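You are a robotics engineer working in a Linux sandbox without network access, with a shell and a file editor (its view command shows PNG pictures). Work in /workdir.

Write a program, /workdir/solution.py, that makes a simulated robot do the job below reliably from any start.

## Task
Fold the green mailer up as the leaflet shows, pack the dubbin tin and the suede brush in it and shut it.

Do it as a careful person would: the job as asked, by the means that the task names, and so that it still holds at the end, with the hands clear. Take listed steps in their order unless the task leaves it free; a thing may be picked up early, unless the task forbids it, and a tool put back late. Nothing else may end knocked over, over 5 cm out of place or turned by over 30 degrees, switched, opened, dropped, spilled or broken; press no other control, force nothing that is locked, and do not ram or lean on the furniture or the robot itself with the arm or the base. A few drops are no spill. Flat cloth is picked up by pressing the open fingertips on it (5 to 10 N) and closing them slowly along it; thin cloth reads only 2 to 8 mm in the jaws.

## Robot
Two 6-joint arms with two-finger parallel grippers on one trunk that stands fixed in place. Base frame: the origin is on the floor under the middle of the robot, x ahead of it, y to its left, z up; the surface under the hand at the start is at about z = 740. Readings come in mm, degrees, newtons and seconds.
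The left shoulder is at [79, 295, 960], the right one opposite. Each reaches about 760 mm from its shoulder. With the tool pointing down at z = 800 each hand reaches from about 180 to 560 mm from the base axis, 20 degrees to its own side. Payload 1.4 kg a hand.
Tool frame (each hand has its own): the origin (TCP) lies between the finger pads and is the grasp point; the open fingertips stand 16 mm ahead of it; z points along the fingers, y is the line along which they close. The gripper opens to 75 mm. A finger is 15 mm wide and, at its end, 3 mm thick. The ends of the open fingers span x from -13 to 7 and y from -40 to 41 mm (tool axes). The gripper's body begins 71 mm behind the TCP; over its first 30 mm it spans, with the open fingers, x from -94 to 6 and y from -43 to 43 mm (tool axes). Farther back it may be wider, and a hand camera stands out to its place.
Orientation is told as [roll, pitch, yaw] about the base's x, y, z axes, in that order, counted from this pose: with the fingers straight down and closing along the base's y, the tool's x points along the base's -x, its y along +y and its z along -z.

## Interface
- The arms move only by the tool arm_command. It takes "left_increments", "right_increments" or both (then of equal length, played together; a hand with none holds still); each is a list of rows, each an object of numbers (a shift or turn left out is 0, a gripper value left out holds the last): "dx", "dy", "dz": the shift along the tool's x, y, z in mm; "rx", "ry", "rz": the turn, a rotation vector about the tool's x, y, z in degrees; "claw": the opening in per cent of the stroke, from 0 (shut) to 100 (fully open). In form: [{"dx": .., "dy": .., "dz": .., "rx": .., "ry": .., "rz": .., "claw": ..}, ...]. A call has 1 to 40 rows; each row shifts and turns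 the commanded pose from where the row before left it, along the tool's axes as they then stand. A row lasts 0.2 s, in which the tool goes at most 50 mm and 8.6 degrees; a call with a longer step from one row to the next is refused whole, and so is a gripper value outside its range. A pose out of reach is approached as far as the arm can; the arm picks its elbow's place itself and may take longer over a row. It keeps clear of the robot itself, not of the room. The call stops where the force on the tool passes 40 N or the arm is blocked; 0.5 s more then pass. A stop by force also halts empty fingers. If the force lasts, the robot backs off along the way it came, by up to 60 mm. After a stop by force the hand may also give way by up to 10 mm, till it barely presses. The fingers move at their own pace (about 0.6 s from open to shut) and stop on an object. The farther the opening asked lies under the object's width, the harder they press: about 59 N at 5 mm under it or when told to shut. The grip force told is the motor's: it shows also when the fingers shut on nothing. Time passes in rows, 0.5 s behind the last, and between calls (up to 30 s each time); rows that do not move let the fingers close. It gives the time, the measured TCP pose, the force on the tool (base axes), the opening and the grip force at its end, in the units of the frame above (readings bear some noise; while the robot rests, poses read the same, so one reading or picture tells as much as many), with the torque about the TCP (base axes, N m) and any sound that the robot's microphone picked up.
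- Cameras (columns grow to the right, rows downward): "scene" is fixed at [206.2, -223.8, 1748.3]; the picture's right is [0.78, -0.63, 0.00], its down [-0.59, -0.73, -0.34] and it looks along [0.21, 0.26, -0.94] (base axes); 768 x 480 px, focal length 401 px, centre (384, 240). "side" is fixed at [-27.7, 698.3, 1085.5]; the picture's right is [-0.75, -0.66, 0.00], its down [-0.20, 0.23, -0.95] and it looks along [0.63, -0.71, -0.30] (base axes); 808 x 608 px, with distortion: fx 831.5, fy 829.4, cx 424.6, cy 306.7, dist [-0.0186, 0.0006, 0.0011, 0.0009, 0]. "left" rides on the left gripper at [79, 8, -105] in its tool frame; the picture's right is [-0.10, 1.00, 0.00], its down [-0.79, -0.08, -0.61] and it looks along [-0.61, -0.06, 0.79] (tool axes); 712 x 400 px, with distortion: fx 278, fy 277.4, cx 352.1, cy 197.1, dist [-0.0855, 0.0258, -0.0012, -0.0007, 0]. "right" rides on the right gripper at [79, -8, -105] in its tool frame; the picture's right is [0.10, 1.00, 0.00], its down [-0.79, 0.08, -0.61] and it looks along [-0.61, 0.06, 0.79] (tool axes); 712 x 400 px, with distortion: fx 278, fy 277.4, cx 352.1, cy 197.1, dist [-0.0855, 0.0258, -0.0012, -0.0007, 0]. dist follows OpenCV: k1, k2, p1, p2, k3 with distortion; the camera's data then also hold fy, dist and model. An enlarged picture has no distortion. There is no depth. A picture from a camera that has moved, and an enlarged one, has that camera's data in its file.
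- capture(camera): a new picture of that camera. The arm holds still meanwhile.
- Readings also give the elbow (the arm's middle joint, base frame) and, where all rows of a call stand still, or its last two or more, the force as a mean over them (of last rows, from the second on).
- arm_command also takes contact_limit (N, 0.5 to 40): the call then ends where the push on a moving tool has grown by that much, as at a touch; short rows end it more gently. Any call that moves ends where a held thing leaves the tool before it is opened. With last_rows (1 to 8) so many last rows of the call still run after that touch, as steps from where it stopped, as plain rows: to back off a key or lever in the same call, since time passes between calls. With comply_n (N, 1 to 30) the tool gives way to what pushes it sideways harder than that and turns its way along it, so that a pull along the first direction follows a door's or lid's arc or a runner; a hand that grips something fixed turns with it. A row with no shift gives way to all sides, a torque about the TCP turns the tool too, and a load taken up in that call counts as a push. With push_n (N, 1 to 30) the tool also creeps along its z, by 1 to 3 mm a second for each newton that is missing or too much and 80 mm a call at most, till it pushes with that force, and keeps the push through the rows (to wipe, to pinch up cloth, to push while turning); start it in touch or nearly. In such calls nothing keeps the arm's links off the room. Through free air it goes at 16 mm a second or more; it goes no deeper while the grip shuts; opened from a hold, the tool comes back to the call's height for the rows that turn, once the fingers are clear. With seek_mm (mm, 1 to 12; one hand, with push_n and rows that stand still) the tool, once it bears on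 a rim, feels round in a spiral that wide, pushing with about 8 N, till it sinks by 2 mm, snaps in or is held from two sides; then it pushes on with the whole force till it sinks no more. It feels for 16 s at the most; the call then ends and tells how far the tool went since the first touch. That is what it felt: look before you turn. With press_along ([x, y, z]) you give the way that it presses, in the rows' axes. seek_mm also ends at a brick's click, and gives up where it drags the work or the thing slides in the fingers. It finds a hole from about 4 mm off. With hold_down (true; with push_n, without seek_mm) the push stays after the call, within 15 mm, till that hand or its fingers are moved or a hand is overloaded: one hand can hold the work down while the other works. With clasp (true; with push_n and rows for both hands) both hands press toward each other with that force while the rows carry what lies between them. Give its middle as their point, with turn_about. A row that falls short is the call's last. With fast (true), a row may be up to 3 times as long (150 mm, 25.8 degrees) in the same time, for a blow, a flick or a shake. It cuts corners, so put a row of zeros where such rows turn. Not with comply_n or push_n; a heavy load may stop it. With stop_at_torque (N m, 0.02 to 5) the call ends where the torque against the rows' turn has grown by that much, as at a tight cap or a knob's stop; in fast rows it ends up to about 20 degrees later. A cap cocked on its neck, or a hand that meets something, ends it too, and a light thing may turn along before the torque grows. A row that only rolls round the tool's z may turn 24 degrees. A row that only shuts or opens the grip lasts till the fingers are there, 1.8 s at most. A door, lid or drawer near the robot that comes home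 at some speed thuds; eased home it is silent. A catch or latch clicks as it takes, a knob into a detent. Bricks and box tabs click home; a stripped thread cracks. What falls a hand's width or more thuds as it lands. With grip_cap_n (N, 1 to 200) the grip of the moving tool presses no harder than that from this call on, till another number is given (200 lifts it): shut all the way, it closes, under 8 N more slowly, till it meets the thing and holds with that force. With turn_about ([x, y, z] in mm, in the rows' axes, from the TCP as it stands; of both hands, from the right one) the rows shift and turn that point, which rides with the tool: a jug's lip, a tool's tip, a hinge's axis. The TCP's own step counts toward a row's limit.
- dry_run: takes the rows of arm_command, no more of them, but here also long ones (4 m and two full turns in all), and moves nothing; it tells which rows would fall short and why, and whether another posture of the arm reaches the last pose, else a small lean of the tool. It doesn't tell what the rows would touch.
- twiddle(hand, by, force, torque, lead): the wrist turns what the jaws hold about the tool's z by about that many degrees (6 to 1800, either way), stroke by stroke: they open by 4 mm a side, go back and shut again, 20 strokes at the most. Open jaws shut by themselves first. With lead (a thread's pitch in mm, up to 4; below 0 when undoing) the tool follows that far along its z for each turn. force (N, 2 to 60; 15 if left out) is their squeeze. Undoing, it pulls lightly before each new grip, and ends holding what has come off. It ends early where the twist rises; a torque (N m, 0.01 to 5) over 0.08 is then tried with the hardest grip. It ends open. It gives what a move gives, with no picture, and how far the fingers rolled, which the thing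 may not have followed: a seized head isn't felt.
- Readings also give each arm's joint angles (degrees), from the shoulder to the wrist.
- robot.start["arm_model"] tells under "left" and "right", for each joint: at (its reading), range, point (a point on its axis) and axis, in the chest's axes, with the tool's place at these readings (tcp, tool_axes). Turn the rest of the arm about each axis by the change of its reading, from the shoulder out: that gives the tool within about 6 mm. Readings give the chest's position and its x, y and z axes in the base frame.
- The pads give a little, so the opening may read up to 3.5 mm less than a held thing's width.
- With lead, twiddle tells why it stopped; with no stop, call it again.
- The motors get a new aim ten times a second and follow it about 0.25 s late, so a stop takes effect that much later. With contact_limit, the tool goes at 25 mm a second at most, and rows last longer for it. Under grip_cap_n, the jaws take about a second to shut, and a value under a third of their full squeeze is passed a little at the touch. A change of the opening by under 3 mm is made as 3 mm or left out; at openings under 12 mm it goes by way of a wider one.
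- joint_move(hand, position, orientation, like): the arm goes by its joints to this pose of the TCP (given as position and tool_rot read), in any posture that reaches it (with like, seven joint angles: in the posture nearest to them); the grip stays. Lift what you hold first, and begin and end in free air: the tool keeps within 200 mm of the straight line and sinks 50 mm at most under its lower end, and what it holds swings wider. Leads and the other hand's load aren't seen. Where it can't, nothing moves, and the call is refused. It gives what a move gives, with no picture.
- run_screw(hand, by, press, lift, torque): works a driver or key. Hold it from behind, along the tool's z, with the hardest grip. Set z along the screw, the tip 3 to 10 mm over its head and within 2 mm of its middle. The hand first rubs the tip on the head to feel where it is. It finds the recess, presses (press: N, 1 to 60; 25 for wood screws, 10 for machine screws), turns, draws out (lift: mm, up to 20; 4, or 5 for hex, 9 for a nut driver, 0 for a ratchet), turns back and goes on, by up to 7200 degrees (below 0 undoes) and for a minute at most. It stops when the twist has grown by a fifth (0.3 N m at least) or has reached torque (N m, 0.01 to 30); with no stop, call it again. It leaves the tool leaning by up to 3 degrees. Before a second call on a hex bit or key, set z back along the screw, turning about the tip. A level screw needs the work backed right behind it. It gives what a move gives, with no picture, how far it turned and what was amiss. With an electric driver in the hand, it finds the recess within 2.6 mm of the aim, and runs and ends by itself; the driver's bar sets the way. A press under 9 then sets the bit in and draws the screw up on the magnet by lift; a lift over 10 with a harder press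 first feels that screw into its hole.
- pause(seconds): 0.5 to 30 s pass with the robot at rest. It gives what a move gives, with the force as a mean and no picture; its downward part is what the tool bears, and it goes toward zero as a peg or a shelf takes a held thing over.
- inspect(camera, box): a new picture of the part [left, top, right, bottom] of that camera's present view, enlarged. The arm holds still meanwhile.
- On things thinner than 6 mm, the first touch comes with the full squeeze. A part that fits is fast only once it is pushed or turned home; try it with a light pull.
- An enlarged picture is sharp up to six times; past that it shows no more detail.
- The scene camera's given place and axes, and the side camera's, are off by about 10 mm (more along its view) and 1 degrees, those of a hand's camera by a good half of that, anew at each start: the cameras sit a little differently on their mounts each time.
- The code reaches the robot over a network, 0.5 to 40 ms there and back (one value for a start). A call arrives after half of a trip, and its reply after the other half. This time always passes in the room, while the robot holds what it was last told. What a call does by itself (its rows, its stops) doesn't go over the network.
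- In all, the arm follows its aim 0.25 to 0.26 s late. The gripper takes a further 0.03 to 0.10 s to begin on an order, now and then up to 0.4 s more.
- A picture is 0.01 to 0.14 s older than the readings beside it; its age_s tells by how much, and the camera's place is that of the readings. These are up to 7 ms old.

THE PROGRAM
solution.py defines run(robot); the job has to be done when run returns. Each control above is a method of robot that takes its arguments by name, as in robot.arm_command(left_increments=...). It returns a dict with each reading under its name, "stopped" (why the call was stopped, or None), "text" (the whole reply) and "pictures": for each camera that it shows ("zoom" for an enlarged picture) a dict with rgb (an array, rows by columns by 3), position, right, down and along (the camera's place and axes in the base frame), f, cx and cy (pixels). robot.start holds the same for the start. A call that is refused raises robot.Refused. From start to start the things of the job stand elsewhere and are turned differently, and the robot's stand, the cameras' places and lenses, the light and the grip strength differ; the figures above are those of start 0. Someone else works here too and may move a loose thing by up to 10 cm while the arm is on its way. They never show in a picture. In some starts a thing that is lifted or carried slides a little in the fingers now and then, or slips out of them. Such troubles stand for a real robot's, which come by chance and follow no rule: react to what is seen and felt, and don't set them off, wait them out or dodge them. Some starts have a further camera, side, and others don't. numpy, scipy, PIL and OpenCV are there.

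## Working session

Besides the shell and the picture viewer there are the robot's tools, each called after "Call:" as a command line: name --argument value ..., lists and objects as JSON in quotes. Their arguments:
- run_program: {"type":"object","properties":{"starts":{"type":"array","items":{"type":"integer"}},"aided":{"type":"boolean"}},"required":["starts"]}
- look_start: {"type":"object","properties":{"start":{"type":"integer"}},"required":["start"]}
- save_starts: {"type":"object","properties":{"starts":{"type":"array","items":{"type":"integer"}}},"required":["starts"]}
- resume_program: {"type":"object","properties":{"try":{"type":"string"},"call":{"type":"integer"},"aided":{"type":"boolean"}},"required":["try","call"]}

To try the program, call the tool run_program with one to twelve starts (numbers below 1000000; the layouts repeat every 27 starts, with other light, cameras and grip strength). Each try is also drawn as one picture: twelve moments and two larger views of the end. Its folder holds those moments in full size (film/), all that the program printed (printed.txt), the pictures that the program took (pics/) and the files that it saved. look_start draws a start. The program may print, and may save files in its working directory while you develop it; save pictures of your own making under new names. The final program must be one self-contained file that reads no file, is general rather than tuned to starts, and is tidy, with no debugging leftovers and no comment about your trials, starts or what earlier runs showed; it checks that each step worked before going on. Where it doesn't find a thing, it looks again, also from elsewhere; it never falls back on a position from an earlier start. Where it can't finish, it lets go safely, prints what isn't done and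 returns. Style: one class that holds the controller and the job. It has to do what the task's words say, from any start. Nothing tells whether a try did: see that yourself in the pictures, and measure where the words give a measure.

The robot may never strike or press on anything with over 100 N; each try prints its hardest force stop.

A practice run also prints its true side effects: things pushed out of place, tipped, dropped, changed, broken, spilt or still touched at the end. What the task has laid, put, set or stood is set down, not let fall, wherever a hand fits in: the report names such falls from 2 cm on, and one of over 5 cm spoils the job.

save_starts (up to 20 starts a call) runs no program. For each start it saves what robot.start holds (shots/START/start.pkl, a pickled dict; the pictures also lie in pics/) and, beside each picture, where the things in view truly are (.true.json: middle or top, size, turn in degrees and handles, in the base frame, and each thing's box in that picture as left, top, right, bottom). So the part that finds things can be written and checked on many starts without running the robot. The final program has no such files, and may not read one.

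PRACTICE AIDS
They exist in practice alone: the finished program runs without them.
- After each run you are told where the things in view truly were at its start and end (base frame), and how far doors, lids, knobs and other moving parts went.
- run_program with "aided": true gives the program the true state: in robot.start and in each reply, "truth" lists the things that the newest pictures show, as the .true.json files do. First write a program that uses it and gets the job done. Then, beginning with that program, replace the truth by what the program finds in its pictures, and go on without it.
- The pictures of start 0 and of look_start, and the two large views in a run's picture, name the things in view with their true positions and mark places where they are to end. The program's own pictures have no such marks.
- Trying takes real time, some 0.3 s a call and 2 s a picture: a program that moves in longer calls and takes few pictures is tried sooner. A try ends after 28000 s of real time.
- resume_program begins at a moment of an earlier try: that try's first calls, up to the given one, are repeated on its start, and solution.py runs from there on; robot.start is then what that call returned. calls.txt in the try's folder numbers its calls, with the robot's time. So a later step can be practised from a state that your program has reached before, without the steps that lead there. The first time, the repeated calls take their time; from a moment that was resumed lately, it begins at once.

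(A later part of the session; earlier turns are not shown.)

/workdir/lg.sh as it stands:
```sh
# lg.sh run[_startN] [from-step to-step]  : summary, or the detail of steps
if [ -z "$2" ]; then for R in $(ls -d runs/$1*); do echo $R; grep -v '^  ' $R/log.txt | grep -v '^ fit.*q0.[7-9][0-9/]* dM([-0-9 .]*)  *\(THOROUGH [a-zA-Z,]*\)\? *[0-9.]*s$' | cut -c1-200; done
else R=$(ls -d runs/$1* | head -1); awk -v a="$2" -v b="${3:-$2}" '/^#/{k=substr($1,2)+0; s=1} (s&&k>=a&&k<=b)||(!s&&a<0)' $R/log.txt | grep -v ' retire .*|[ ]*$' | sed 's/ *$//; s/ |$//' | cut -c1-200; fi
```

```bash
cd /workdir && cat src/g_fold.py
```

```text
    # ------------------------------------------------------------ the front and back walls

    def lift_tuck(self, side):
        """Hold the front wall down and raise the tuck flap's edge by friction, till the lid's crease takes a set."""
        self.use_frame(self.state, side)
        self.fly(-side, [(0, -110, 160), (0, -72, 70)], lean(-90, 12, 0), 0)
        self.glance(-side)
        rotation = lean(90, 8, 0)
        self.use_finger(side, rotation, 75, (0, 1, 0))
        self.fly(side, [(0, 256, 160), (0, 256, 60)], rotation, 75)
        self.glance(side)
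        z = self.touch(side, 0, 257)
        self.pin(-side, 0, -72, 24)
        self.disturb("lid", "tuck")
        self.move(side, [(0, 256, z - 1), (0, 218, z - 1.5)], [rotation, lean(90, 12, 0)], step=5)
        bends = ((4, 4, 1), (8, 9, 2), (12, 15, 4), (14, 21, 5), (14, 27, 5), (14, 32, 5))
        self.move(side, [tuck_edge(0, *bend) + (0, -30, z + 1.5) for bend in bends], step=14)
        self.wait(5)
        self.move(side, [tuck_edge(0, 8, 32, 3) + (0, -5, 0), tuck_edge(0, 3, 28, 2) + (0, 25, 0), (0, 300, 80)])
        self.expect({"lid": 20})
        self.lift(-side, UP * 70)

    def break_creases(self, side):
        """Take the tuck flap and bend the blank at the front wall's crease, then at the back wall's."""
        def bend(front, back, lid, tuck):
            rotation = turn([front + back + lid + tuck - 90, 0, 0]) @ turn([0, skew, 0]) @ lean(0, 0, 0)
            return tuck_edge(front, back, lid, tuck, 24) + (20, 0, 0), rotation

        def follow(*bends):
            self.move(side, *zip(*(bend(*angles) for angles in bends)), step=15)
            self.check_grip(side, 1, 7)

        self.use_frame(self.state, side)
        front, back, lid = map(self.angle, ("front", "back", "lid"))
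        skew = np.clip((self.in_room((20 * side, 290, 0))[0] - 270) / 4, 0, 25)
        y, tilt = (-72, 12) if front < 6 else (0, 28)
        self.fly(-side, [(0, -110, 160), (0, y, 70)], lean(-90, tilt, 0), 0)
        self.glance(-side)
        self.pin(-side, 0, y, 24)
        spot, rotation = bend(0, back, lid, 0)[0] + UP * 5, bend(0, back, lid, max(0, 30 - lid - back))[1]
        self.point[side] = -TIP
        self.fly(side, [spot + (0, 70, 130), spot - rotation[:, 2] * 70], rotation, 50)
        self.glance(side)
        self.disturb("front", "back", "lid", "tuck")
        self.move(side, spot, rotation, step=15)
        self.grip(side, 20, 1, 7)
        if front < 6:
            follow(*((angle, 5, 30, -0.3 * angle) for angle in (15, 30, 45, 55)))
            self.wait(3)
            self.expect({"front": 20})
            follow((35, 0, 30, -7), (22, 0, 30, -4))
            self.lift(-side, (0, -15, 60))
            follow((10, 0, 30, -2), (-2, 0, 30, 0))
            self.fly(-side, (0, 0, 60), lean(-90, 28, 0))
            self.pin(-side, 0, 0, 22)
        follow(*((0, angle, 32 - 0.1 * angle, -0.3 * angle) for angle in (15, 30, 50, 65, 78)))
        self.wait(4)
        follow((0, 45, 20, 0))
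        self.jaws(side, 50)
        self.shift(side, -60 * self.attitude(side)[:, 2])
        self.expect({"back": 30, "lid": 28, "tuck": -4})
        self.lift(-side, (0, -30, 80))

    def sweep_wall(self, side, out, x, start, floor):
        """Get under the front (out -1) or the back wall, and roll it well past upright."""
        def path(*arc):
            return ([hinge + radius * upright(angle) * (1, out, 1) for angle, radius, _ in arc],
                    [lean(90 * out, tilt, 0) for *_, tilt in arc])

        hinge = np.array([x, 53.5 * out, floor + CARD / 2])
        self.move(side, *path(*start), step=10)
        rising = [(angle, 37 + 2 * out, 56 - angle / 6) for angle in (30, 42, 55, 70, 85)]
        self.steer(side, *path(*rising, (100, 39, 40), (115, 39, 37), (128, 39, 31), (140, 39, 26)),
                   tolerance=5, tries=3, give=30)
        self.move(side, (self.tip(side) * 2 + self.aim(side)) / 3, step=5, rest=4, push_n=12)

    def set_wall(self, side, out, force):
        """Keep the overfolded wall pressed down until its crease has taken a set, and let it rise."""
        self.shift(side, UP * 0, rest=7, push_n=force)
        self.wait(8)
        self.move(side, self.aim(side) + np.array([(0, 20, 20), (0, 70, 28), (0, 110, 50)]) * (1, out, 1))
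        self.command[side] = self.reading(side)

    def raise_front(self, side):
        """The hand on the lid's side holds the base while the other folds the front wall."""
        self.use_frame(self.state, side)
        self.fly(-side, [(25, -130, 160), (25, -120, 70)], lean(-90, 50, 0), 0)
        self.glance(-side)
        floor = self.touch(-side, 25, -117)
        self.fly(side, [(0, 90, 230), (0, 20, 120), (0, 20, 80)], lean(90, 25, 0), 0)
        self.glance(side)
        self.pin(side, 0, 20, 16)
        self.disturb("front", "front ear", side=1)
        self.disturb("back", "lid", "front ear", side=-1)
        self.sweep_wall(-side, -1, 25, ((0, 55, 50), (0, 42, 50), (15, 39, 50)), floor)
        self.set_wall(-side, -1, 13)
        self.expect({"front": 85})
        self.lift(side, (0, 10, 120))

    def raise_back(self, side):
        """The hand on the front wall's side holds the base while the other gets under the lid and folds the back."""
        self.use_frame(self.state, side)
        self.fly(-side, [(0, -60, 170), (0, -18, 80)], lean(-90, 20, 0), 0)
        self.glance(-side)
        self.pin(-side, 0, -18, 16)
        self.fly(side, [(0, 250, 190), (0, 230, 110), (0, 180, 45)], lean(90, 55, 0), 0)
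        self.disturb("front", "back", "lid", "tuck", "back ear", side=1)
        self.disturb("back ear", side=-1)
        self.sweep_wall(side, 1, 0, ((12, 70, 55), (18, 42, 55)), 0)
        self.lift(-side, (0, -25, 58))
        self.move(-side, (0, -180, 120), lean(-90, 30, 0), step=20)
        self.set_wall(side, 1, 16)
        self.move(side, (0, 200, 70), lean(90, 45, 0))
        self.expect({"back": 86, "lid": 0})

    # ------------------------------------------------------------ the ears and the side walls

    def hold_base(self, side, force=20):
        """With the other hand, hold the base down in the half that is away from this hand's work."""
        self.use_frame(self.state, -side)
        self.fly(-side, [(160, -40, 190), (60, -10, 110)], lean(-24, 30, 0), 0)
        self.glance(-side)
        self.move(-side, (42, -5, 60))
        self.pin(-side, 36, -4, force)
        self.use_frame(self.state, side)

    def free_base(self, side):
        self.lift(-side, (-10, 0, 100))
        self.move(-side, (-190, -40, 160))

    def fold_ears(self, side):
        """Sweep those of this side's ears that stand out round into the box, past square."""
        self.hold_base(side)
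        self.disturb("front ear", "back ear", "front", "back", "lid", side=side)
        self.fly(side, [(190, -60, 170), (170, -50, 90)], lean(-15, 40, -105), 0)
        self.glance(side)
        if self.angle("front ear", side) < 78:
            self.fly(side, [(150, -92, 60), (118, -92, 17)], lean(-15, 58, -105))
            self.move(side, [(116, -48, 16), (104, -30, 17), (84, -27, 20), (54, -36, 21)], step=10)
            self.wait(6)
            self.move(side, [(90, -25, 19), (135, -15, 25)], step=20)
            self.expect({"front ear": 90}, side)
        if self.angle("back ear", side) < 78:
            self.fly(side, [(165, 0, 25), (170, 100, 20), (116, 96, 17)], lean(-32, 58, -122))
            self.move(side, [(114, 52, 16), (104, 32, 17), (84, 28, 20), (55, 35, 21)], step=10)
            self.wait(6)
            self.move(side, [(90, 25, 19), (135, 10, 30)], step=20)
            self.expect({"back ear": 90}, side)
        self.move(side, (180, 0, 70))
        self.free_base(side)

    def curl_flap(self, side):
        """Raise the side flap's edge by friction, and bend it till it stays off the bench."""
        def path(*points):
            return [(x, -14, floor + z) for x, z in points]

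        self.hold_base(side)
        rotation = wall_hand(8)
        self.use_finger(side, rotation, 75, (1, 0, 0))
        self.fly(side, [(205, -14, 170), (205, -14, 50)], rotation, 75)
        self.glance(side)
        floor = self.touch(side, 199, -14)
        self.disturb("outer", "top", "inner", side=side)
        self.move(side, path((198, -1), (175, -1)), [rotation, wall_hand(12)], step=5)
        self.move(side, path((174, 12), (169, 25), (160, 36), (146, 44)), step=6)
        self.wait(5)
        self.move(side, path((180, 45), (205, 50), (215, 90)))
        self.expect({"outer": 1, "top": 12, "inner": 12}, side)
        self.free_base(side)

    def raise_side(self, side):
        """Get under the flap, stand the outer wall up, and fold the flap over by pushing just above the wall."""
        def on_flap(angle):
            return (88.2, -10, 50.6) + (20 * heading(angle) + 4 * heading(angle - 90))[[0, 2, 1]]

        self.hold_base(side)
        self.fly(side, [(215, -10, 150), (210, -10, 60)], wall_hand(50), 0)
        self.glance(side)
        floor = self.touch(side, 204, -10)
        self.disturb("outer", "top", "inner", "front ear", "back ear", "front", "back", side=side)
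        arc = ((178, 0, 50), (173, 6, 50), (163, 14, 50), (150, 24, 50), (135, 36, 50), (118, 49, 45), (102, 60, 38),
               (90, 68, 30))
        self.move(side, [(x, -10, floor + z) for x, z, _ in arc], [wall_hand(tilt) for *_, tilt in arc], step=8)
        self.steer(side, [on_flap(angle) for angle in (110, 130, 150, 170, 190, 205)], wall_hand(28), beside=-side)
        self.wait(6)
        self.move(side, [(66, -10, 62), (90, -10, 85), (130, -10, 100)], step=8)
        self.move(side, (190, -20, 140))
        self.expect({"outer": 50, "top": 68, "inner": 14}, side)
        self.free_base(side)

    def square_walls(self, side):
        """Push the front and back walls upright, so that their ears clear the side walls' tops."""
        self.hold_base(side)
        self.disturb("front", "back", "lid")
        self.fly(side, [(190, -60, 170), (170, -70, 110)], lean(-15, 40, -105), 0)
        self.glance(side)
        if self.angle("back") < 85:
            self.fly(side, [(200, 0, 110), (190, 95, 60), (130, 95, 30), (68, 85, 28)], lean(0, 58, -90))
            self.move(side, (68, 53, 28), step=6, rest=5)
            self.move(side, (68, 76, 28), step=1)
            self.move(side, [(130, 95, 30), (190, 95, 60), (200, 0, 110), (150, -95, 90)], step=38)
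        if self.angle("front") < 85:
            self.fly(side, [(80, -90, 50), (55, -85, 30)], lean(-60, 45, -120))
            self.move(side, (55, -52, 30), step=6, rest=5)
            self.move(side, (55, -76, 30), step=2)
            self.move(side, [(80, -90, 100), (180, -20, 130)])
        self.free_base(side)

    def roll_wall(self, side):
        """Stand the outer wall up and bring the inner one down in the open fingers, then seat its tabs."""
        def press(*poses):
            for x, z, outward, opening in poses:
                self.use_finger(side, wall_hand(outward), opening, (1, 0, 0))
                self.move(side, (x, -7, z), wall_hand(outward), opening, step=8)

        self.hold_base(side, 14)
        self.clicks[side] = 0
        self.fly(side, [(190, -20, 170), (150, -15, 120)], wall_hand(10), 48)
        self.glance(side)
        self.disturb("outer", "top", "inner", "front", "back", "lid", side=side)
        if self.wall_down(side):
            self.fly(side, (85, -7, 85), wall_hand(0), 34)
        else:
            self.use_finger(side, wall_hand(38), 48, (1, 0, 0))
            z = 38 if self.flap(side) < 100 and self.angle("outer", side) > 45 else 28
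            self.fly(side, [(195, -7, 90), (195, -7, 60), (185, -7, z)], wall_hand(38))
            press((118, z, 38, 48), (87, 38, 38, 48))
            press((94, 31, 22, 44), (96, 26, 9, 40), (96, 16, 2, 36))
        press((95, 9, 0, 34))
        self.point[side], self.holding[side] = np.zeros(3), 26
        for _ in range(3):
            if not self.move(side, (85, -7, 12), opening=0, rest=6, grip_cap_n=45, contact_limit=40):
                break
            self.hold_down(-side, 14)
        angles = (90, 79, 100) if self.seat_tabs(side) else (52, 48, 68)
        self.move(side, [(85, -7, 90), (190, -20, 140)])
        self.expect(dict(zip(("outer", "top", "inner"), angles)), side)
        self.free_base(side)

    def seat_tabs(self, side):
        """Draw the tabs into their slots in a light pinch and press them home.  Tells whether the wall stands."""
        x = self.tip(side)[0]
        for pinch, push in ((8, 6), (15, 16)):
            self.jaws(side, 16)
            self.move(side, (x, -7, 26), step=5)
            self.grip(side, pinch)
            self.shift(side, -UP * 15, step=2, contact_limit=30)
            self.jaws(side, 22)
            self.move(side, (x, -7, 70), step=10)
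            if self.clicks[side] > 1:
                break
            self.jaws(side, 0)
            self.fly(side, (x - 0.5, -7, 64))
            met = self.move(side, (x - 0.5, -7, 40), step=3, contact_limit=push)
            self.move(side, (x, -7, 70), step=10)
            if self.clicks[side] > 1 or not met:
                return met or self.clicks[side] > 1
        return True

    def flap(self, side):
        """How far the inner wall is folded against the outer one."""
        return self.angle("top", side) + self.angle("inner", side)

    def wall_down(self, side):
        return self.angle("outer", side) > 78 and self.flap(side) > 160

    # ------------------------------------------------------------ the lid

    def fold_wing(self, side):
        """While the other hand holds the lid, sweep a wing round and pinch it flat onto the lid."""
        def beside_lid(x, y):
            return np.array([x, lid + y, 112])

        self.use_frame(self.state, side)
        self.fly(side, [(200, -40, 190), (190, -30, 130)], lean(-20, 30, -20), 44)
        self.glance(side)
        self.grip_lid(-side)
        self.bear_down(-side, 5)
        lid, rotation = 53.5 + 0.71 * (self.tip(-side)[1] - 53.5), lean(-5, 68, -5)
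        self.disturb("wing", side=side)
        self.use_finger(side, rotation, 44, (0, 1, 0))
        self.fly(side, [beside_lid(190, 18) + UP * 18, beside_lid(140, 18)], rotation)
        self.steer(side, beside_lid(104, 16), tries=3)
        self.steer(side, [beside_lid(103, -10), beside_lid(94, -22), beside_lid(78, -27)], beside=-side)
        self.wait(2)
        self.move(side, beside_lid(125, -20))
        self.point[side] = np.zeros(3)
        self.move(side, beside_lid(125, 2))
        self.steer(side, [beside_lid(116, 2), beside_lid(66, 2)], beside=-side)
        self.shift(side, (-8, 0, 0), opening=26, step=3)
        self.grip(side, 12)
        self.wait(6)
        self.jaws(side, 40)
        self.move(side, [beside_lid(130, 0), (200, 0, 130)], step=20)
        self.drop_lid(-side)
        self.expect({"wing": 100}, side)

    def seat_brush(self):
        """Slide the brush against the back wall again, so that the tuck flap has room in front of it."""
        x = self.contents["brush"][0] - 4
        self.use_frame(self.state)
        self.fly(1, [(x, -110, 160), (x, -30, 90)], tuck_hand(25), 0)
        self.glance(1)
        z = self.touch(1, x, -22, CARD + 24)
        self.move(1, (x, 6, z), step=3, rest=3, push_n=4, press_along=self.downward(1))
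        self.lift(1, (0, -30, 70))
        self.brush_seated = True

    def back_box(self):
        """Set the left hand's fingertips behind the box, which would slide away from the right hand."""
        self.use_frame(self.state)
        self.fly(-1, [(-40, 190, 170), (-20, 150, 90)], lean(95, 45, 185), 0)
        self.glance(-1)
        self.fly(-1, [(0, 120, 55), (0, 85, 36)], lean(95, 60, 185))
        self.move(-1, (0, 56, 36), step=8)

    def bend_tuck(self):
        """Take the tuck flap and turn it forward about its crease."""
        self.back_box()
        ajar, tuck = self.ajar(), self.angle("tuck")
        tilt = max(10, 90 - ajar + tuck)
        self.fly(1, [(0, -140, 230), on_tuck(ajar, tuck, 62)], tuck_hand(tilt), 50)
        self.glance(1)
        self.disturb("lid", "tuck")
        self.move(1, on_tuck(ajar, tuck, 13), tuck_hand(tilt), step=10)
        self.steer(1, on_tuck(ajar, tuck, 13), tolerance=2, tries=3)
        self.grip(1, 40, 1.5, 8)
        for bend in (30, 55, 80, 94):
            if bend > tuck:
                lid = ajar + (92 - ajar) * bend / 94
                self.move(1, on_tuck(lid, bend, 13), tuck_hand(90 - lid + bend), step=10)
        self.wait(6)
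        self.move(1, on_tuck(88, 62, 13), tuck_hand(64))
        self.jaws(1, 30)
        self.shift(1, -55 * self.attitude(1)[:, 2])
        self.expect({"tuck": 54})
        self.shift(-1, (0, 100, 40))

    def close_lid(self):
        """Cradle the tuck flap in the open fingers, and lead it down inside the front wall."""
        def rotation(ajar, tuck):
            return tuck_hand(np.clip(tuck - ajar + 25, 14, 48))

        def lead(*path):
            self.steer(1, [on_tuck(*bends, 27, 2) for bends in path], [rotation(*bends) for bends in path], beside=-1)

        self.back_box()
        ajar, tuck = self.ajar(), np.clip(self.angle("tuck"), 42, 65)
        self.use_finger(1, tuck_hand(30), 42, (0, -1, 0))
        self.fly(1, [(0, -140, 230), on_tuck(ajar, tuck, 60, 40)], rotation(ajar, tuck), 42)
        self.glance(1)
        self.fly(1, on_tuck(ajar, tuck, 25, 25), rotation(ajar, tuck))
        self.steer(1, on_tuck(ajar, tuck, 25, 12), tolerance=2, tries=3)
        self.expect({"lid": 72, "tuck": 101})
        lead(*((lid, max(bend, tuck + 3)) for lid, bend in ((82, 0), (70, 0), (57, 0), (50, 72)) if lid < ajar),
             (45, 88), (41, 104))
        spot = self.aim(1)
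        self.use_finger(1, tuck_hand(30), 32, (0, -1, 0))
        self.move(1, spot, opening=32)
        lead((36, 117), (28, 123), (20, 120), (15, 114))
        self.move(1, self.aim(1) + np.array([(0, -14, 2), (0, -24, 70)]), opening=38, step=10)
        self.shift(-1, (0, 100, 40))

    def press_lid(self):
        """Press the lid home near its front edge, and feel how far down it has gone."""
        self.use_frame(self.state)
        self.fly(1, [(0, -90, 170), (0, -70, 130)], tuck_hand(12), 0)
        self.glance(1)
        self.fly(1, (0, -36, 112))
        self.gap = np.inf
        for limit in (8, 12, 16, 20, 24):
            if not self.move(1, (0, -36, 42), step=5, contact_limit=limit):
                raise RuntimeError("the fingertip does not meet the lid")
            self.shift(1, -UP * 3, step=2)
            self.wait(6)
            self.gap = max(0, self.tip(1)[2] - on_tuck(0)[2] - CARD / 2)
            if self.gap < 5:
                break
            self.move(1, self.tip(1) + UP * 8)
        self.move(1, (0, -38, 130), step=10)
        self.expect({"lid": 180 - self.angle("back") - np.degrees(self.gap / 90), "tuck": 90})
```

```bash
cd /workdir && F='retire\|hold_base\|clear_hands'; sh lg.sh 089_start0 29 31 | grep -v "$F" | cut -c1-150; sh lg.sh 089_start0 34 34 | grep -v "$F"| cut -c1-150
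```

```text
#29 t1337.4 [F=90 B=90 lid=2 tk=52 lfe=90 lbe=90 lo=90 lt=81 li=98 lw=102 rfe=90 rbe=90 ro=90 rt=81 ri=98 rw=102 M=436,3,1] tin(-41 -23 13 ) brush(20 
  [1342] l back_box.fly (-19 150 90) e(-1 0 0) F(1 0 0) o0
  fit81 left q0.82/41 dM(4 -3 -0.7) [-0.3  0.5 -0.8 -0.6  0.3  3. ] OFF B:93/90 lid:-3/2  0.3s
  [1345] l back_box.fly (0 85 38) e(0 0 -2) F(-2 1 2) o0
  [1346] l back_box (-2 55 39) e(2 1 -3) F(0 1 1) o0 | M=437,1,1 in= tin(-42 -23 13 ) brush(19 -3 15 -2)
  [1350] r fly (0 28 224) e(0 0 -2) F(-2 -3 -2) o42 H2 | in= tin(-42 -24 13 ) brush(19 -3 15 -2)
  fit82 right q0.95/52 dM(4 -3 -0.8) [-1.4  0.9 -1.3  2.1  0.5  1.4] OFF B:93/90 lid:-3/2  0.1s
  [1353] r fly (-1 44 190) e(1 3 -1) F(2 1 1) o42 H2
  [1354] r steer (-1 40 175) e(2 3 3) F(3 3 1) o42 H2
  [1354] r steer (0 41 177) e(2 1 3) F(0 0 0) o42 H2
  [1355] r steer (2 41 178) e(0 0 4) F(0 1 -1) o42 H1
  [1356] r lead.steer (-1 13 168) e(1 2 2) F(3 3 2) o42 H1 | lid=11 tk=55
  [1357] r lead.steer (0 16 170) e(1 1 -1) F(-3 -1 0) o42 H1 | lid=9
  [1358] r lead.steer (0 -8 155) e(0 2 1) F(2 2 3) o42 H2 | B=91 lid=20 tk=65
  [1359] r lead.steer (-1 -30 139) e(1 1 1) F(3 2 3) o42 H1 | B=92 lid=30 tk=69
  [1361] r lead.steer (-1 -43 119) e(2 5 4) F(0 -2 4) o42 H2 | lid=41 tk=75 M=437,2,1 in= tin(-41 -24 13 ) brush(19 -3 15 -2)
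  [1361] r lead.steer (1 -36 125) e(1 1 0) F(-2 -3 2) o42 H2 | lid=36 tk=78 M=438,2,1 in= tin(-41 -24 13 ) brush(20 -2 15 -1)
  [1362] r lead.steer (0 -40 110) e(1 2 -2) F(-1 -2 3) o42 H2 | lid=42 tk=87
  [1363] r lead.steer (1 -39 108) e(1 1 -2) F(-1 -2 5) o42 H3 | tk=91
  [1364] r lead.steer (1 -38 96) e(0 1 -3) F(0 -3 4) o42 H2 | lid=47 tk=103 M=439,3,1 in= tin(-42 -24 13 ) brush(19 -3 15 -1)
  [1365] r  (2 -38 96) e(0 0 -2) F(-1 -1 4) o32 H1 | tk=104 M=439,3,2 in= tin(-42 -24 13 ) brush(19 -4 15 -2)
  [1366] r lead.steer (2 -36 87) e(-3 0 -5) F(1 -3 5) o32 H3 | B=91 lid=49 tk=110 M=439,4,2 in= tin(-42 -25 13 ) brush(20 -4 15 -2)
  [1367] r lead.steer (2 -36 74) e(-3 0 -5) F(1 -4 5) o33 H2 | lid=56 tk=117
  [1369] r lead.steer (1 -40 57) e(-3 0 -3) F(-1 -2 2) o30 H1 | B=92 lid=68 tk=118
  [1369] r lead.steer (1 -43 51) e(-3 -1 -4) F(0 -2 3) o30 H3 | lid=72 tk=115
  [1372] r  (0 -67 115) e(-2 0 2) F(0 1 -1) o39 H0 | lid=73 tk=101 M=439,2,2 in= tin(-42 -24 13 ) brush(19 -3 15 -2)
  [1373] l  (0 157 71) e(-1 0 5) F(0 0 0) o0 H1
 fit83 scene q0.93/158 dM(3 -2 -0.7)    0.1s
  [1386] r fly (-2 -90 135) e(2 0 0) F(0 0 1) o0
  fit84 right q0.90/99 dM(3 0 -0.8) [-1.6  0.7 -1.1  2.   1.   1.3] OFF tk:112/101 THOROUGH lid,tk 2.2s
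#30 t1393.3 [F=90 B=92 lid=73 tk=101 lfe=90 lbe=90 lo=90 lt=81 li=98 lw=102 rfe=90 rbe=90 ro=90 rt=81 ri=98 rw=102 M=439,2,2] tin(-42 -24 13 ) brush(1
  [1397] r fly (-2 -71 132) e(2 1 -2) F(0 1 1) o0
  fit85 right q0.91/82 dM(2 -0 -0.7) [-1.6  0.6 -0.9  1.8  1.   1.3] OFF tk:112/101 rsum:167/179  0.1s
  [1399] r fly (-2 -37 113) e(2 1 -1) F(-3 -2 1) o0
  [1402] r  (-1 -35 73) e(0 0 0) F(-3 -1 0) o0 | B=91 lid=78 tk=98 stopped in row 11 (right hand): the forc
  [1403] r  (-1 -36 72) e(0 0 -2) F(-2 -3 5) o0
  wait 6 | lid=79
  [1410] r  (1 -34 75) e(-2 -1 4) F(0 0 -2) o0
  [1412] r  (0 -35 72) e(0 0 0) F(-2 -1 0) o0 | B=89 lid=80 tk=97 stopped in row 5 (right hand): the force
  [1412] r  (0 -34 71) e(0 -1 -2) F(-4 -3 4) o0 | B=90
  wait 6
  [1420] r  (1 -33 75) e(-1 0 4) F(0 0 -1) o0
  [1421] r  (0 -35 72) e(0 0 0) F(-3 -2 2) o0 | F=89 B=89 tk=96 stopped in row 5 (right hand): the force
  [1422] r  (-1 -35 71) e(1 0 -2) F(0 -1 9) o0
  wait 6 | in= tin(-42 -24 13 ) brush(19 -3 16 -2)
  [1430] r  (0 -34 74) e(-1 -1 5) F(0 0 -2) o0 | in= tin(-42 -24 13 ) brush(19 -3 15 -2)
  [1431] r  (-1 -35 72) e(0 0 0) F(-2 -2 5) o0 | B=88 lid=81 tk=95 lfe=89 rfe=89 in= tin(-42 -24 13 ) brush(19 -3 16 -2) stopped in row 6 (right hand)
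  [1432] r  (-1 -36 71) e(0 1 -2) F(-1 -1 10) o0
  wait 6 | in= tin(-42 -24 13 ) brush(19 -3 17 -2)
  [1440] r  (1 -35 75) e(-2 -1 4) F(-1 -2 -2) o0 | B=89 lid=80 tk=96 in= tin(-42 -24 13 ) brush(19 -2 15 -2)
  [1441] r  (-1 -34 72) e(0 0 0) F(-3 -2 2) o0 | B=88 lid=81 tk=95 in= tin(-42 -24 13 ) brush(19 -2 16 -2) stopped in row 6 (right hand): the force
  [1442] r  (-1 -34 71) e(0 0 -2) F(0 -1 8) o0 | B=89
  wait 6 | lt=82 in= tin(-42 -24 13 ) brush(19 -2 17 -1)
  [1449] r  (0 -34 73) e(-1 0 5) F(0 0 -2) o0 | lid=80 tk=96 in= tin(-42 -24 13 ) brush(19 -1 15 -1)
  [1451] r  (2 -38 124) e(-2 0 6) F(0 0 -2) o0
 fit86 scene q0.83/106 dM(3 -0 -0.4)  OFF B:94/89 lid:74/80 rsum:167/179  0.1s
  [1459] r fly (-2 -91 138) e(2 1 -3) F(0 -1 2) o0
  fit87 right q0.92/81 dM(3 -1 -0.6) [-1.4  0.7 -0.9  1.8  0.5  1.4] OFF B:94/89 lid:76/80 rsum:167/179 THOROUGH lid,tk 2.0s
#31 t1466.7 [F=89 B=89 lid=80 tk=96 lfe=89 lbe=89 lo=90 lt=82 li=98 lw=102 rfe=89 rbe=90 ro=90 rt=81 ri=98 rw=102 M=439,2,2] tin(-42 -24 13 ) brush(19
  [1470] r fly (-2 -69 130) e(2 -1 0) F(0 -1 0) o0
  fit88 right q0.94/86 dM(1 -1 -0.6) [-1.3  0.8 -0.8  1.6  0.3  1.5] OFF B:94/89 lid:76/80 rsum:167/179  0.1s
  [1472] r fly (-3 -37 111) e(3 1 1) F(-2 -2 0) o0
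  [1476] r  (-1 -35 69) e(0 0 0) F(-2 -1 2) o0 | lid=81 stopped in row 12 (right hand): the forc
  [1476] r  (-1 -36 68) e(0 0 -2) F(-1 0 4) o0
  wait 6 | B=90 in= tin(-42 -25 13 ) brush(19 -1 15 -1)
  [1484] r  (-1 -36 72) e(0 0 4) F(0 1 -2) o0
  [1485] r  (-2 -37 68) e(0 0 0) F(-4 -1 2) o0 | B=89 lid=82 in= tin(-41 -25 13 ) brush(19 -1 15 -1) stopped in row 5 (right hand): the force
  [1486] r  (-2 -37 67) e(0 0 -2) F(-1 -2 5) o0
  wait 6 | B=90 in= tin(-40 -25 13 ) brush(19 -1 15 -1)
  [1493] r  (0 -36 72) e(-2 -1 3) F(1 1 -2) o0 | tk=95 rfe=90
  [1495] r  (-1 -36 67) e(0 0 0) F(-1 -1 2) o0 | B=89 rfe=89 stopped in row 6 (right hand): the force
  [1496] r  (-1 -37 66) e(0 0 -2) F(0 -1 8) o0
  wait 6
  [1503] r  (0 -36 69) e(-1 -1 5) F(0 0 -1) o0 | in= tin(-40 -24 13 ) brush(19 -1 15 -1)
  [1505] r  (0 -36 67) e(0 0 0) F(-1 0 6) o0 | lid=83 tk=94 in= tin(-40 -25 13 ) brush(19 -1 15 -1) stopped in row 6 (right hand): the force
  [1506] r  (-1 -36 66) e(0 0 -2) F(-1 -2 13) o0
  wait 6 | in= tin(-40 -24 13 ) brush(19 -1 15 -1)
  [1513] r  (0 -35 68) e(0 0 5) F(0 0 0) o0 | tk=95
  [1515] r  (0 -35 67) e(0 0 0) F(-1 -1 8) o0 | B=88 lid=84 tk=93 stopped in row 6 (right hand): the force
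  [1516] r  (-1 -35 66) e(0 0 -2) F(-5 -3 9) o0
  wait 6
  [1523] r  (2 -35 70) e(-2 0 4) F(-1 0 -1) o0 | B=89 lid=82 tk=95
  [1525] r  (3 -36 125) e(-3 -2 5) F(0 0 -1) o0
 fit89 scene q0.87/104 dM(3 -1 -0.5)  OFF B:94/89 lid:78/82 rsum:167/179  0.2s
  [1533] r fly (-1 -90 135) e(1 0 0) F(-1 -1 2) o0
  fit90 right q0.90/101 dM(3 -1 -0.7) [-1.4  0.8 -0.9  1.6  0.5  1.4] OFF B:94/89 lid:78/82 tk:111/95 rsum:167/179 THOROUGH lid,tk 2.2s
#34 t1687.6 [F=89 B=89 lid=82 tk=95 lfe=89 lbe=89 lo=90 lt=82 li=98 lw=102 rfe=89 rbe=90 ro=90 rt=81 ri=98 rw=102 M=440,3,2] tin(-41 -24 13 ) brush(18
  [1691] r fly (-2 -69 132) e(2 -1 -2) F(1 0 1) o0
  fit97 right q0.96/51 dM(2 -1 -0.5) [-1.4  0.9 -1.   1.7  0.4  1.4] OFF B:93/89 lid:79/82 rsum:166/179  0.1s
  [1694] r fly (-4 -35 113) e(4 -1 -1) F(-2 -2 0) o0
  [1695] r fly (-4 -35 113) e(4 -1 -1) F(-2 -2 0) o0
  [1696] r fly (1 -35 112) e(-1 -1 0) F(-3 -2 0) o0
  [1699] r  (0 -36 67) e(0 0 0) F(-1 -1 5) o0 |  stopped in row 12 (right hand): the forc
  [1700] r  (0 -36 67) e(0 0 -3) F(-1 0 6) o0 | in= tin(-41 -23 13 ) brush(18 -2 15 -1)
  wait 6
  [1707] r  (1 -35 72) e(-1 -1 3) F(1 0 -1) o0
  [1710] r  (-2 -38 49) e(0 0 0) F(-2 -1 6) o0 | B=91 lid=92 tk=88 lfe=90 rfe=90 stopped in row 7 (right hand): the force
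  [1710] r  (-2 -38 49) e(0 0 -2) F(-2 -2 6) o0 | in= tin(-41 -23 13 ) brush(19 -2 15 -1)
  wait 6
  [1719] r  (3 -35 125) e(-3 -3 5) F(0 -1 -1) o0
 fit98 scene q0.93/142 dM(3 -3 -0.6)  OFF lid:86/92 rsum:167/179  0.2s
  [1728] r fly (-3 -90 138) e(3 0 -3) F(1 0 1) o0
  [1729] r fly (-3 -91 138) e(3 1 -3) F(-1 0 1) o0
  [1730] r fly (0 -90 134) e(0 0 1) F(-2 0 1) o0
  fit99 right q0.93/80 dM(3 -2 -0.5) [-1.7  0.8 -1.1  2.   1.   1.2] OFF lid:82/92 tk:99/88 rsum:167/179 THOROUGH lid,tk 2.3s
```

```bash
cd /workdir && for s in 5 11 24 22 26 7; do echo "== $s"; grep -v '^ ' runs/089_start$s/log.txt | grep -v BEARINGS | sed 's/ *M=/ M=/; s/\(lfe\|lbe\|rfe\|rbe\|lo\|ro\)=\(8[5-9]\|9[0-2]\) //g; s/[lr]t=8[01] [lr]i=9[89] //g; s/[lr]w=10[23] //g' | awk '/^!!|END/{print;next} {n=split($0,a,"-> "); c[a[2]]++; if (c[a[2]]>1 || a[2]~/lid|None|push the brush/) print}' | cut -c1-170; done
```

```text
== 5
!! set the tin aside: the left hand fell short
#1 t48.5 [ M=386,-54,-80] -> set the tin aside
!! set the tin aside: the left hand fell short
#3 t94.5 [ M=386,-54,-80] -> set the brush aside
#6 t177.6 [ M=304,-102,-1] -> slide the blank between the hands
#26 t1212.9 [F=90 B=91 lid=3 M=429,2,-1] tin(-33 -14 13 ) brush(24 -5 15 0) -> push the brush back
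#28 t1277.3 [F=90 B=90 tk=54 M=430,8,3] tin(-33 -12 13 ) brush(28 5 15 0) -> close the lid
#29 t1335.2 [F=90 B=92 lid=73 tk=101 M=433,7,4] tin(-33 -14 13 ) brush(28 3 15 0) -> press the lid home
#30 t1370.5 [F=89 B=91 lid=92 tk=88 M=433,7,4] tin(-33 -14 13 ) brush(28 3 15 0) -> None
!! The mailer is folded, packed and shut.
END t1370 calls 792 wall 1563
== 11
!! turn the blank by up to 90 degrees: the left hand fell short
#2 t78.3 [ M=462,18,156] -> slide the blank to where it can be turned
#4 t127.8 [ M=405,98,180] -> slide the blank between the hands
#14 t634.5 [F=88 B=80 lid=-2 tk=-2 lfe=93 lbe=84 rbe=82 rt=4 ri=3 M=447,45,-92] -> curl the right flap
#21 t990.4 [F=89 B=89 lid=-2 tk=-2 rt=79 ri=100 M=438,46,-94] brush(31 5 15 1) -> roll the right wall in
#22 t1064.7 [F=90 B=89 lid=-2 tk=-2 rt=86 ri=93 M=437,47,-94] brush(31 5 15 2) -> roll the right wall in
!! pack the tin: the tin is not where it was
#24 t1158.0 [F=90 B=90 lid=-2 tk=-2 rt=86 ri=93 M=436,48,-93] brush(31 5 15 1) -> pack the tin
#28 t1354.7 [F=90 B=91 lid=3 tk=-2 rt=86 ri=93 M=432,-5,-2] tin(-32 -7 13 ) brush(25 -4 15 -4) -> push the brush back
#30 t1419.5 [F=90 B=90 tk=55 rt=86 ri=93 M=436,-6,-2] tin(-33 -7 13 ) brush(27 3 15 -4) -> close the lid
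#31 t1475.5 [F=90 B=90 lid=17 tk=65 rt=86 ri=93 M=440,-7,0] tin(-33 -5 13 ) brush(26 3 15 -3) -> close the lid
#32 t1525.4 [F=90 B=91 lid=36 tk=68 rt=86 ri=93 M=441,-9,0] tin(-33 -5 13 ) brush(26 3 15 -3) -> close the lid
#33 t1572.4 [F=90 B=91 lid=69 tk=102 rt=86 ri=93 M=442,-11,1] tin(-33 -5 13 ) brush(26 3 15 -3) -> press the lid home
#34 t1607.8 [F=89 B=91 lid=92 tk=88 rt=86 ri=93 M=442,-11,1] tin(-33 -4 13 ) brush(26 3 15 -3) -> None
!! The mailer is folded, packed and shut.
END t1608 calls 947 wall 1884
== 24
!! set the brush aside: the brush is not where it was
#2 t78.6 [ M=382,-163,-75] -> set the brush aside
!! set the brush aside: the brush is not where it was
#3 t106.5 [ M=382,-163,-75] -> set the brush aside
#5 t175.2 [ M=356,-254,-23] -> slide the blank to where it can be turned
#7 t220.2 [ M=362,-89,-3] -> slide the blank between the hands
#11 t420.5 [F=45 B=33 lid=24 M=386,-11,-2] -> raise the front wall
#19 t861.8 [F=88 B=87 tk=-2 rfe=93 rbe=84 ro=51 rt=50 ri=8 M=442,-50,-89] -> raise the right wall
!! pack the tin: the tin is not where it was
#26 t1193.7 [F=89 B=89 lid=-5 tk=-2 M=437,-52,-97] brush(19 3 15 7) -> pack the tin
#30 t1382.2 [F=90 B=91 tk=-2 M=426,-1,-2] tin(-36 -15 13 ) brush(22 -4 15 0) -> push the brush back
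#32 t1449.9 [F=90 B=90 tk=54 M=430,-4,-3] tin(-36 -16 13 ) brush(25 1 15 -3) -> close the lid
#33 t1504.3 [F=90 B=92 lid=70 tk=102 M=434,-2,-1] tin(-36 -17 13 ) brush(25 0 15 -3) -> press the lid home
#34 t1541.3 [F=89 B=91 lid=92 tk=88 M=435,-2,-1] tin(-37 -17 13 ) brush(24 1 15 -3) -> None
!! The mailer is folded, packed and shut.
END t1541 calls 919 wall 1749
== 22
!! set the tin aside: the tin is not where it was
#1 t42.5 [ M=520,-183,61] -> set the tin aside
!! set the brush aside: the brush is not where it was
#3 t92.5 [ M=520,-183,61] -> set the brush aside
!! set the brush aside: the brush is not where it was
#4 t110.3 [ M=520,-183,61] -> set the brush aside
!! turn the blank by up to 90 degrees: the right hand fell short
#7 t190.9 [ M=474,-141,1] -> slide the blank between the hands
#11 t389.4 [F=41 B=32 lid=24 M=430,-8,-2] -> raise the front wall
!! roll the right wall in: the right hand was stopped
#20 t886.1 [F=86 B=86 rbe=83 ro=52 rt=52 ri=64 M=440,-43,-88] -> roll the right wall in
!! roll the left wall in: the left hand was stopped
#24 t1115.6 [F=88 B=88 lo=56 lt=48 li=64 M=434,-47,-89] -> roll the left wall in
#26 t1217.3 [F=89 B=89 lid=-3 M=445,-57,-104] brush(23 -2 15 17) -> turn the box to face the robot
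#31 t1441.3 [F=90 B=91 lid=3 tk=-2 M=437,6,-1] tin(-31 -5 13 ) brush(27 -1 15 10) -> push the brush back
#33 t1508.4 [F=90 B=90 lid=3 tk=52 M=451,25,4] tin(-30 -4 13 ) brush(30 2 15 4) -> close the lid
#34 t1573.1 [F=90 B=92 lid=72 tk=102 M=454,24,5] tin(-32 -4 13 ) brush(29 3 15 5) -> press the lid home
#35 t1612.5 [F=89 B=91 lid=92 tk=88 M=454,25,5] tin(-33 -5 13 ) brush(29 2 15 5) -> None
!! The mailer is folded, packed and shut.
END t1612 calls 955 wall 1836
== 26
#1 t56.6 [ M=428,93,-41] -> set the brush aside
!! set the brush aside: the brush is not where it was
#2 t73.3 [ M=428,93,-41] -> set the brush aside
#8 t367.9 [F=82 B=78 tk=-4 lfe=-13 rfe=-13 M=446,-52,4] -> raise the back wall
#9 t422.0 [F=82 B=86 tk=-4 lfe=-13 lbe=-7 rfe=-13 rbe=-7 M=447,-68,5] -> slide the blank back between the hands
#21 t1057.8 [F=89 B=89 M=444,47,-87] -> pack the brush
#22 t1088.5 [F=89 B=89 M=444,47,-87] -> pack the brush
#23 t1123.4 [F=89 B=89 M=444,47,-87] -> pack the brush
#24 t1154.4 [F=89 B=89 M=444,47,-87] -> pack the brush
!! pack the tin: the left hand was stopped
#26 t1220.8 [F=89 B=89 M=448,46,-88] brush(27 4 15 0) -> pack the tin
#30 t1413.8 [F=90 B=91 lid=3 tk=-2 M=434,4,0] tin(-39 -8 13 ) brush(21 -4 15 -5) -> push the brush back
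#32 t1485.2 [F=90 B=90 lid=-2 tk=54 M=436,0,1] tin(-40 -6 13 ) brush(21 3 15 -5) -> close the lid
#33 t1545.8 [F=90 B=91 lid=36 tk=68 M=440,1,2] tin(-40 -7 13 ) brush(21 2 15 -5) -> close the lid
#34 t1595.2 [F=90 B=91 lid=71 tk=102 M=441,-1,3] tin(-41 -7 13 ) brush(20 2 15 -5) -> press the lid home
#35 t1630.0 [F=89 B=91 lid=92 tk=88 lw=101 M=441,-1,3] tin(-40 -7 13 ) brush(20 2 15 -5) -> None
!! The mailer is folded, packed and shut.
END t1630 calls 996 wall 1782
== 7
!! set the tin aside: the tin is not where it was
#1 t40.6 [ M=534,79,55] -> set the tin aside
#3 t100.5 [ M=534,79,55] -> slide the blank to where it can be turned
#5 t153.8 [ M=443,-158,2] -> set the brush aside
#6 t182.6 [ M=443,-158,2] -> slide the blank between the hands
#26 t1194.2 [F=90 B=91 lid=3 tk=-5 M=431,2,0] tin(-31 -10 13 ) brush(25 -3 15 2) -> push the brush back
#28 t1260.1 [F=90 B=90 tk=55 M=434,5,1] tin(-31 -10 13 ) brush(27 4 15 2) -> close the lid
#29 t1315.4 [F=90 B=92 lid=72 tk=101 M=436,2,3] tin(-31 -10 13 ) brush(28 4 15 3) -> press the lid home
#30 t1350.4 [F=89 B=91 lid=92 tk=88 M=436,2,3] tin(-31 -10 13 ) brush(28 4 15 3) -> None
!! The mailer is folded, packed and shut.
END t1350 calls 789 wall 1554
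```

```bash
cd /workdir && F='retire\|hold_base\|clear_hands'; sh lg.sh 089_start0 22 24 | grep -v "$F" | cut -c1-170; sh lg.sh 089_start0 26 27 | grep -v "$F"| cut -c1-170
```

```text
#22 t1029.2 [F=89 B=89 lfe=89 lbe=89 lo=90 lt=81 li=98 rfe=90 rbe=90 ro=90 rt=81 ri=98 M=435,52,-90] -> pack the brush
  [1033] r take.fly (-1 -28 76) e(1 3 -1) F(0 -1 0) o75
  find brush right c1.59 [ 623. -161.   14.] true [628.0, -153.0, 752.0] 16.0 0
  [1036] r take.touch.fly (1 -6 39) e(1 3 1) F(0 -4 0) o75
  [1040] r take.touch (1 -3 2) e(0 0 0) F(0 -3 0) o75 |  stopped in row 17 (right hand): the forc
  [1041] r take.fly (3 -3 4) e(0 0 5) F(0 0 -2) o75
  [1042] r take.fly (3 -3 5) e(0 0 4) F(0 -1 -1) o75
  [1044] r take.fly (4 -4 10) e(-1 1 -1) F(0 3 -1) o75
  find brush right c0.80 [ 624. -160.   18.] true [628.0, -153.0, 752.0] 16.0 0
  [1046] r take.fly (2 6 16) e(-2 -2 -7) F(-1 -4 1) o75
  [1047] r take.fly (2 6 16) e(-2 -2 -7) F(-1 -4 1) o75
  [1048] r take.fly (0 4 10) e(0 0 -1) F(0 -4 1) o75
  [1052] r take.grip (0 4 10) e(0 0 -1) F(1 -1 2) o34
  [1054] r take (-1 3 33) e(1 1 8) F(0 -1 -2) o34
  [1054] r  (204 192 33) e(1 3 8) F(0 1 -2) o34
  [1058] r  (164 -32 78) e(1 2 2) F(1 0 -2) o34
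  fit64 right q0.88/97 dM(4 -1 -0.7) [-1.4  0.   0.9 -0.1  0.4  1.5]   0.1s
  [1062] r fly (17 1 77) e(-1 -1 -1) F(3 -3 0) o34 | M=436,52,-90,t1 in= brush(22 -2 77 52)
  [1065] r  (20 -4 24) e(-3 3 0) F(0 0 0) o34 | in= brush(25 -5 25 52)
  [1068] r  (32 12 21) e(1 2 -2) F(2 -3 1) o34 | lid=-2 M=439,53,-92 in= brush(29 4 22 3)
  [1069] r set_down (33 12 15) e(0 0 0) F(-2 0 2) o34 | in= brush(31 4 15 3) stopped in row 5 (right hand): the force
  [1070] r jaws (33 12 15) e(0 0 0) F(0 -1 0) o45
  [1073] r  (193 -39 148) e(-3 -1 2) F(-2 1 0) o45
 fit65 scene q0.88/194 dM(4 -2 -1.3)    0.1s
  find brush scene c1.13 [442.3  23.1   2. ] true [442.0, 22.0, 755.0] 1.0 0
#23 t1076.0 [F=89 B=89 lid=-2 lfe=90 lbe=90 lo=90 lt=81 li=98 rfe=90 rbe=90 ro=90 rt=81 ri=98 M=439,53,-92] brush(31 4 15 3) -> pack the tin
  [1080] l take.fly (1 -27 78) e(-1 2 -3) F(0 0 1) o75
  find tin left c1.53 [668. 298.   0.] true [665.0, 304.0, 750.0] 159.0 0
  [1082] l take.touch.fly (3 -4 43) e(-2 2 -3) F(-1 -3 1) o75
  [1086] l take.touch (1 -2 0) e(0 0 0) F(0 2 4) o75 |  stopped in row 17 (left hand): the force
  [1087] l take.fly (1 -1 4) e(0 -1 3) F(0 3 -1) o75
  find tin left c1.40 [680. 300.   0.] true [665.0, 304.0, 750.0] 159.0 0
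  [1090] l take.fly (-2 16 9) e(1 -3 -2) F(0 -4 0) o75
  [1093] l take.grip (-1 17 10) e(0 -4 -3) F(1 -3 2) o51
  [1094] l take (-1 13 34) e(0 0 5) F(0 0 -2) o51
  [1095] l  (262 225 34) e(0 2 5) F(0 0 -2) o51
  [1098] l  (164 -30 78) e(1 0 2) F(0 1 -2) o51
  fit66 left q0.84/72 dM(4 -3 -1.1) [-0.3  0.2  0.3 -2.   0.1  2.6]   0.1s
  [1102] l fly (25 8 78) e(2 -2 -2) F(1 -2 -1) o51 | in= tin(-25 -9 76 ) brush(31 4 15 3)
  [1104] l  (27 5 25) e(0 1 -1) F(0 0 0) o51 | in= tin(-27 -11 24 ) brush(31 4 15 3)
  [1106] l set_down (26 8 14) e(0 0 0) F(1 -2 1) o51 | in= tin(-26 -9 13 ) brush(31 4 15 3) stopped in row 7 (left hand): the force
  [1107] l jaws (27 8 14) e(-1 0 0) F(0 -1 0) o63 | lbe=89
  [1110] l  (191 -38 153) e(-1 -2 -3) F(0 2 -1) o63
 fit67 scene q0.89/194 dM(4 -2 -1.3)    0.1s
  find tin scene c1.66 [436.   78.4   0. ] true [431.0, 79.0, 753.0] 156.0 0
#24 t1112.1 [F=89 B=89 lid=-2 lfe=90 lbe=89 lo=90 lt=81 li=98 rfe=90 rbe=90 ro=90 rt=81 ri=98 M=439,53,-92] tin(-26 -9 13 ) brush(31 4 15 3) -> fold the right wing
  [1116] r fly (190 -31 130) e(0 1 0) F(-1 0 1) o45
  fit68 right q0.75/81 dM(3 -2 -1.0) [-1.4  0.1  0.9 -0.2  0.5  1.5]   0.3s
  [1121] l grip_lid.fly (41 54 220) e(-1 0 0) F(0 1 0) o60 H1
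  fit69 left q0.91/101 dM(5 -2 -0.9) [-0.3  0.   0.1 -1.5 -0.1  2.6]   0.1s
  [1125] l grip_lid (10 55 140) e(0 2 -2) F(0 0 1) o60 H1
  [1126] l grip_lid.steer (11 39 133) e(-1 4 3) F(-1 3 0) o60 H1
  [1127] l grip_lid.steer (9 44 136) e(1 1 3) F(0 0 0) o60 H1
  [1128] l grip_lid.steer (8 44 138) e(2 -1 2) F(0 3 0) o60 H1
  [1131] l grip_lid.grip (10 42 137) e(0 1 2) F(-1 2 0) o2 H2 | B=90 lid=8 tk=0 lbe=90 M=441,53,-92 in= tin(-26 -9 13 ) brush(30 3 15 2)
  [1132] l bear_down (-10 42 136) e(-3 -5 -4) F(2 2 7) o2 H1
  [1135] r fly (139 60 116) e(1 3 -4) F(0 0 1) o45 H6 | lid=9
  [1136] r fly (139 61 116) e(1 3 -4) F(1 0 1) o45 H7
  [1137] r fly (140 62 111) e(0 1 1) F(0 -2 0) o45 H6
  [1139] r steer (105 61 110) e(-1 0 3) F(1 -2 1) o45 H5
  [1140] r steer (104 40 109) e(-2 -5 6) F(0 3 0) o46 H6 | rw=6
  [1140] r steer (104 39 111) e(-3 -8 6) F(0 4 -2) o46 H6 | rw=8
  [1141] r steer (99 31 110) e(-7 -15 7) F(4 6 -1) o46 H7 | lid=8 rw=23 M=441,53,-93 in= tin(-26 -9 13 ) brush(30 4 15 3)
  [1143] r steer (96 25 111) e(-8 -16 7) F(2 6 -2) o43 H7 | B=91 lid=7 rw=27 M=437,56,-94 in= tin(-25 -10 13 ) brush(31 3 15 3)
  [1144] r steer (74 -2 108) e(-5 -3 11) F(2 0 -1) o43 H6 | rw=99 M=436,56,-94 in= tin(-25 -10 13 ) brush(30 3 15 3)
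  [1145] r steer (74 10 116) e(-4 -3 6) F(3 -3 0) o43 H6 | rw=107 M=436,56,-93 in= tin(-26 -9 13 ) brush(30 4 15 2)
  wait 2 | rw=106 in= tin(-26 -9 13 ) brush(30 4 15 3)
  [1148] r  (126 31 110) e(-1 -6 2) F(0 -2 0) o43 H6 | rw=58 in= tin(-26 -9 13 ) brush(31 4 15 3)
  [1149] r  (125 53 109) e(0 -6 3) F(-1 -2 0) o43 H6
  [1150] r steer (118 43 108) e(-3 -2 7) F(-1 2 0) o43 H6
  [1151] r steer (116 45 111) e(-2 -1 7) F(1 0 -2) o43 H6
  [1152] r steer (67 40 110) e(-3 5 9) F(4 -5 0) o43 H6 | rw=126 M=438,58,-92 in= tin(-24 -10 13 ) brush(32 3 15 3)
  [1153] r steer (63 48 113) e(-2 4 7) F(3 -5 0) o43 H4 | lid=8 rw=144 M=442,57,-92 in= tin(-25 -11 13 ) brush(31 2 15 3)
  [1154] r  (56 47 114) e(-3 4 6) F(4 -5 1) o27 H5 | rw=161 M=445,57,-92 in= tin(-24 -12 13 ) brush(32 2 15 4)
  [1157] r grip (54 49 114) e(-1 3 5) F(3 -6 1) o9 H4 | B=90 rw=172 M=448,57,-90 in= tin(-24 -12 13 ) brush(32 -0 15 3)
  wait 6
  [1165] r jaws (53 52 116) e(0 0 4) F(1 -4 1) o40 H4 | lid=9 rw=151
  [1167] r  (200 6 123) e(0 -6 7) F(0 2 0) o40 H4 | F=90 B=91 rw=103 M=448,56,-91 in= tin(-25 -12 13 ) brush(31 1 15 3)
  [1168] l drop_lid.jaws (-14 38 132) e(1 -1 1) F(0 -1 0) o44 H2 | lid=3
  [1169] l drop_lid (-45 31 201) e(0 -4 3) F(1 0 -1) o44 H2
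 fit70 scene q0.84/211 dM(4 -1 -1.1)    1.8s
#26 t1242.9 [F=90 B=90 lid=3 lfe=90 lbe=90 lo=90 lt=81 li=98 lw=102 rfe=90 rbe=90 ro=90 rt=81 ri=98 rw=102 M=454,52,-91] tin(-26 -16 13 ) brush(30 -3 15 2) -> turn the bo
  [1249] l grip_lid.fly (41 35 219) e(-1 3 1) F(1 -3 0) o60
  fit74 left q0.99/111 dM(6 -1 -1.0) [-0.4  0.4 -0.8 -0.9 -0.1  2.9] OFF B:94/90 lid:-1/3  0.1s
  [1252] l grip_lid (11 44 140) e(-1 2 -2) F(0 1 1) o60
  [1253] l grip_lid.steer (9 46 137) e(0 -3 -2) F(2 -2 -1) o60
  [1254] l grip_lid.steer (11 40 132) e(-1 0 3) F(-1 4 0) o60
  [1255] l grip_lid.steer (9 42 135) e(0 -1 4) F(1 0 -1) o60
  [1258] l grip_lid.grip (9 40 136) e(0 1 3) F(1 -1 0) o2 | lid=8 tk=0 M=455,52,-91 in= tin(-26 -16 13 ) brush(30 -3 15 3)
  [1263] l  (12 -37 136) e(0 3 1) F(1 2 4) o2 | B=92 tk=-1 M=433,5,0,t1 in= tin(-41 -24 14 ) brush(19 -4 16 -1)
  [1265] l drop_lid.jaws (-11 39 137) e(2 1 0) F(0 1 0) o44 | B=91 lid=3 M=433,5,0 in= tin(-41 -24 13 ) brush(19 -4 15 -1)
  [1266] l drop_lid (-39 24 206) e(-2 6 3) F(1 -1 -1) o44 | tk=0
 fit75 scene q0.89/192 dM(2 -2 -0.1)  OFF B:95/91 lid:-3/3  1.5s
#27 t1269.1 [F=90 B=91 lid=3 lfe=90 lbe=90 lo=90 lt=81 li=98 lw=102 rfe=90 rbe=90 ro=90 rt=81 ri=98 rw=102 M=433,5,0] tin(-41 -24 13 ) brush(19 -4 15 -1) -> push the brus
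  [1274] r fly (21 -30 90) e(3 0 0) F(-3 -1 0) o0
  fit76 right q0.78/80 dM(3 -2 -0.2) [-1.7  0.3  0.1  1.   0.8  1.4] OFF B:94/91 lid:-1/3  0.3s
  [1277] r touch.fly (23 -22 40) e(1 0 -1) F(0 0 0) o0
  [1279] r touch (24 -21 30) e(0 0 0) F(-2 -2 1) o0 |  stopped in row 7 (right hand): the force
  [1282] r  (29 8 29) e(-5 -2 1) F(-2 -3 5) o0 | in= tin(-41 -24 13 ) brush(19 -2 15 -1)
  [1284] r lift (30 -22 100) e(-1 0 11) F(-1 0 -2) o0
 fit77 scene q0.89/192 dM(2 -2 -0.2)  OFF B:95/91 lid:-3/3  0.1s
```

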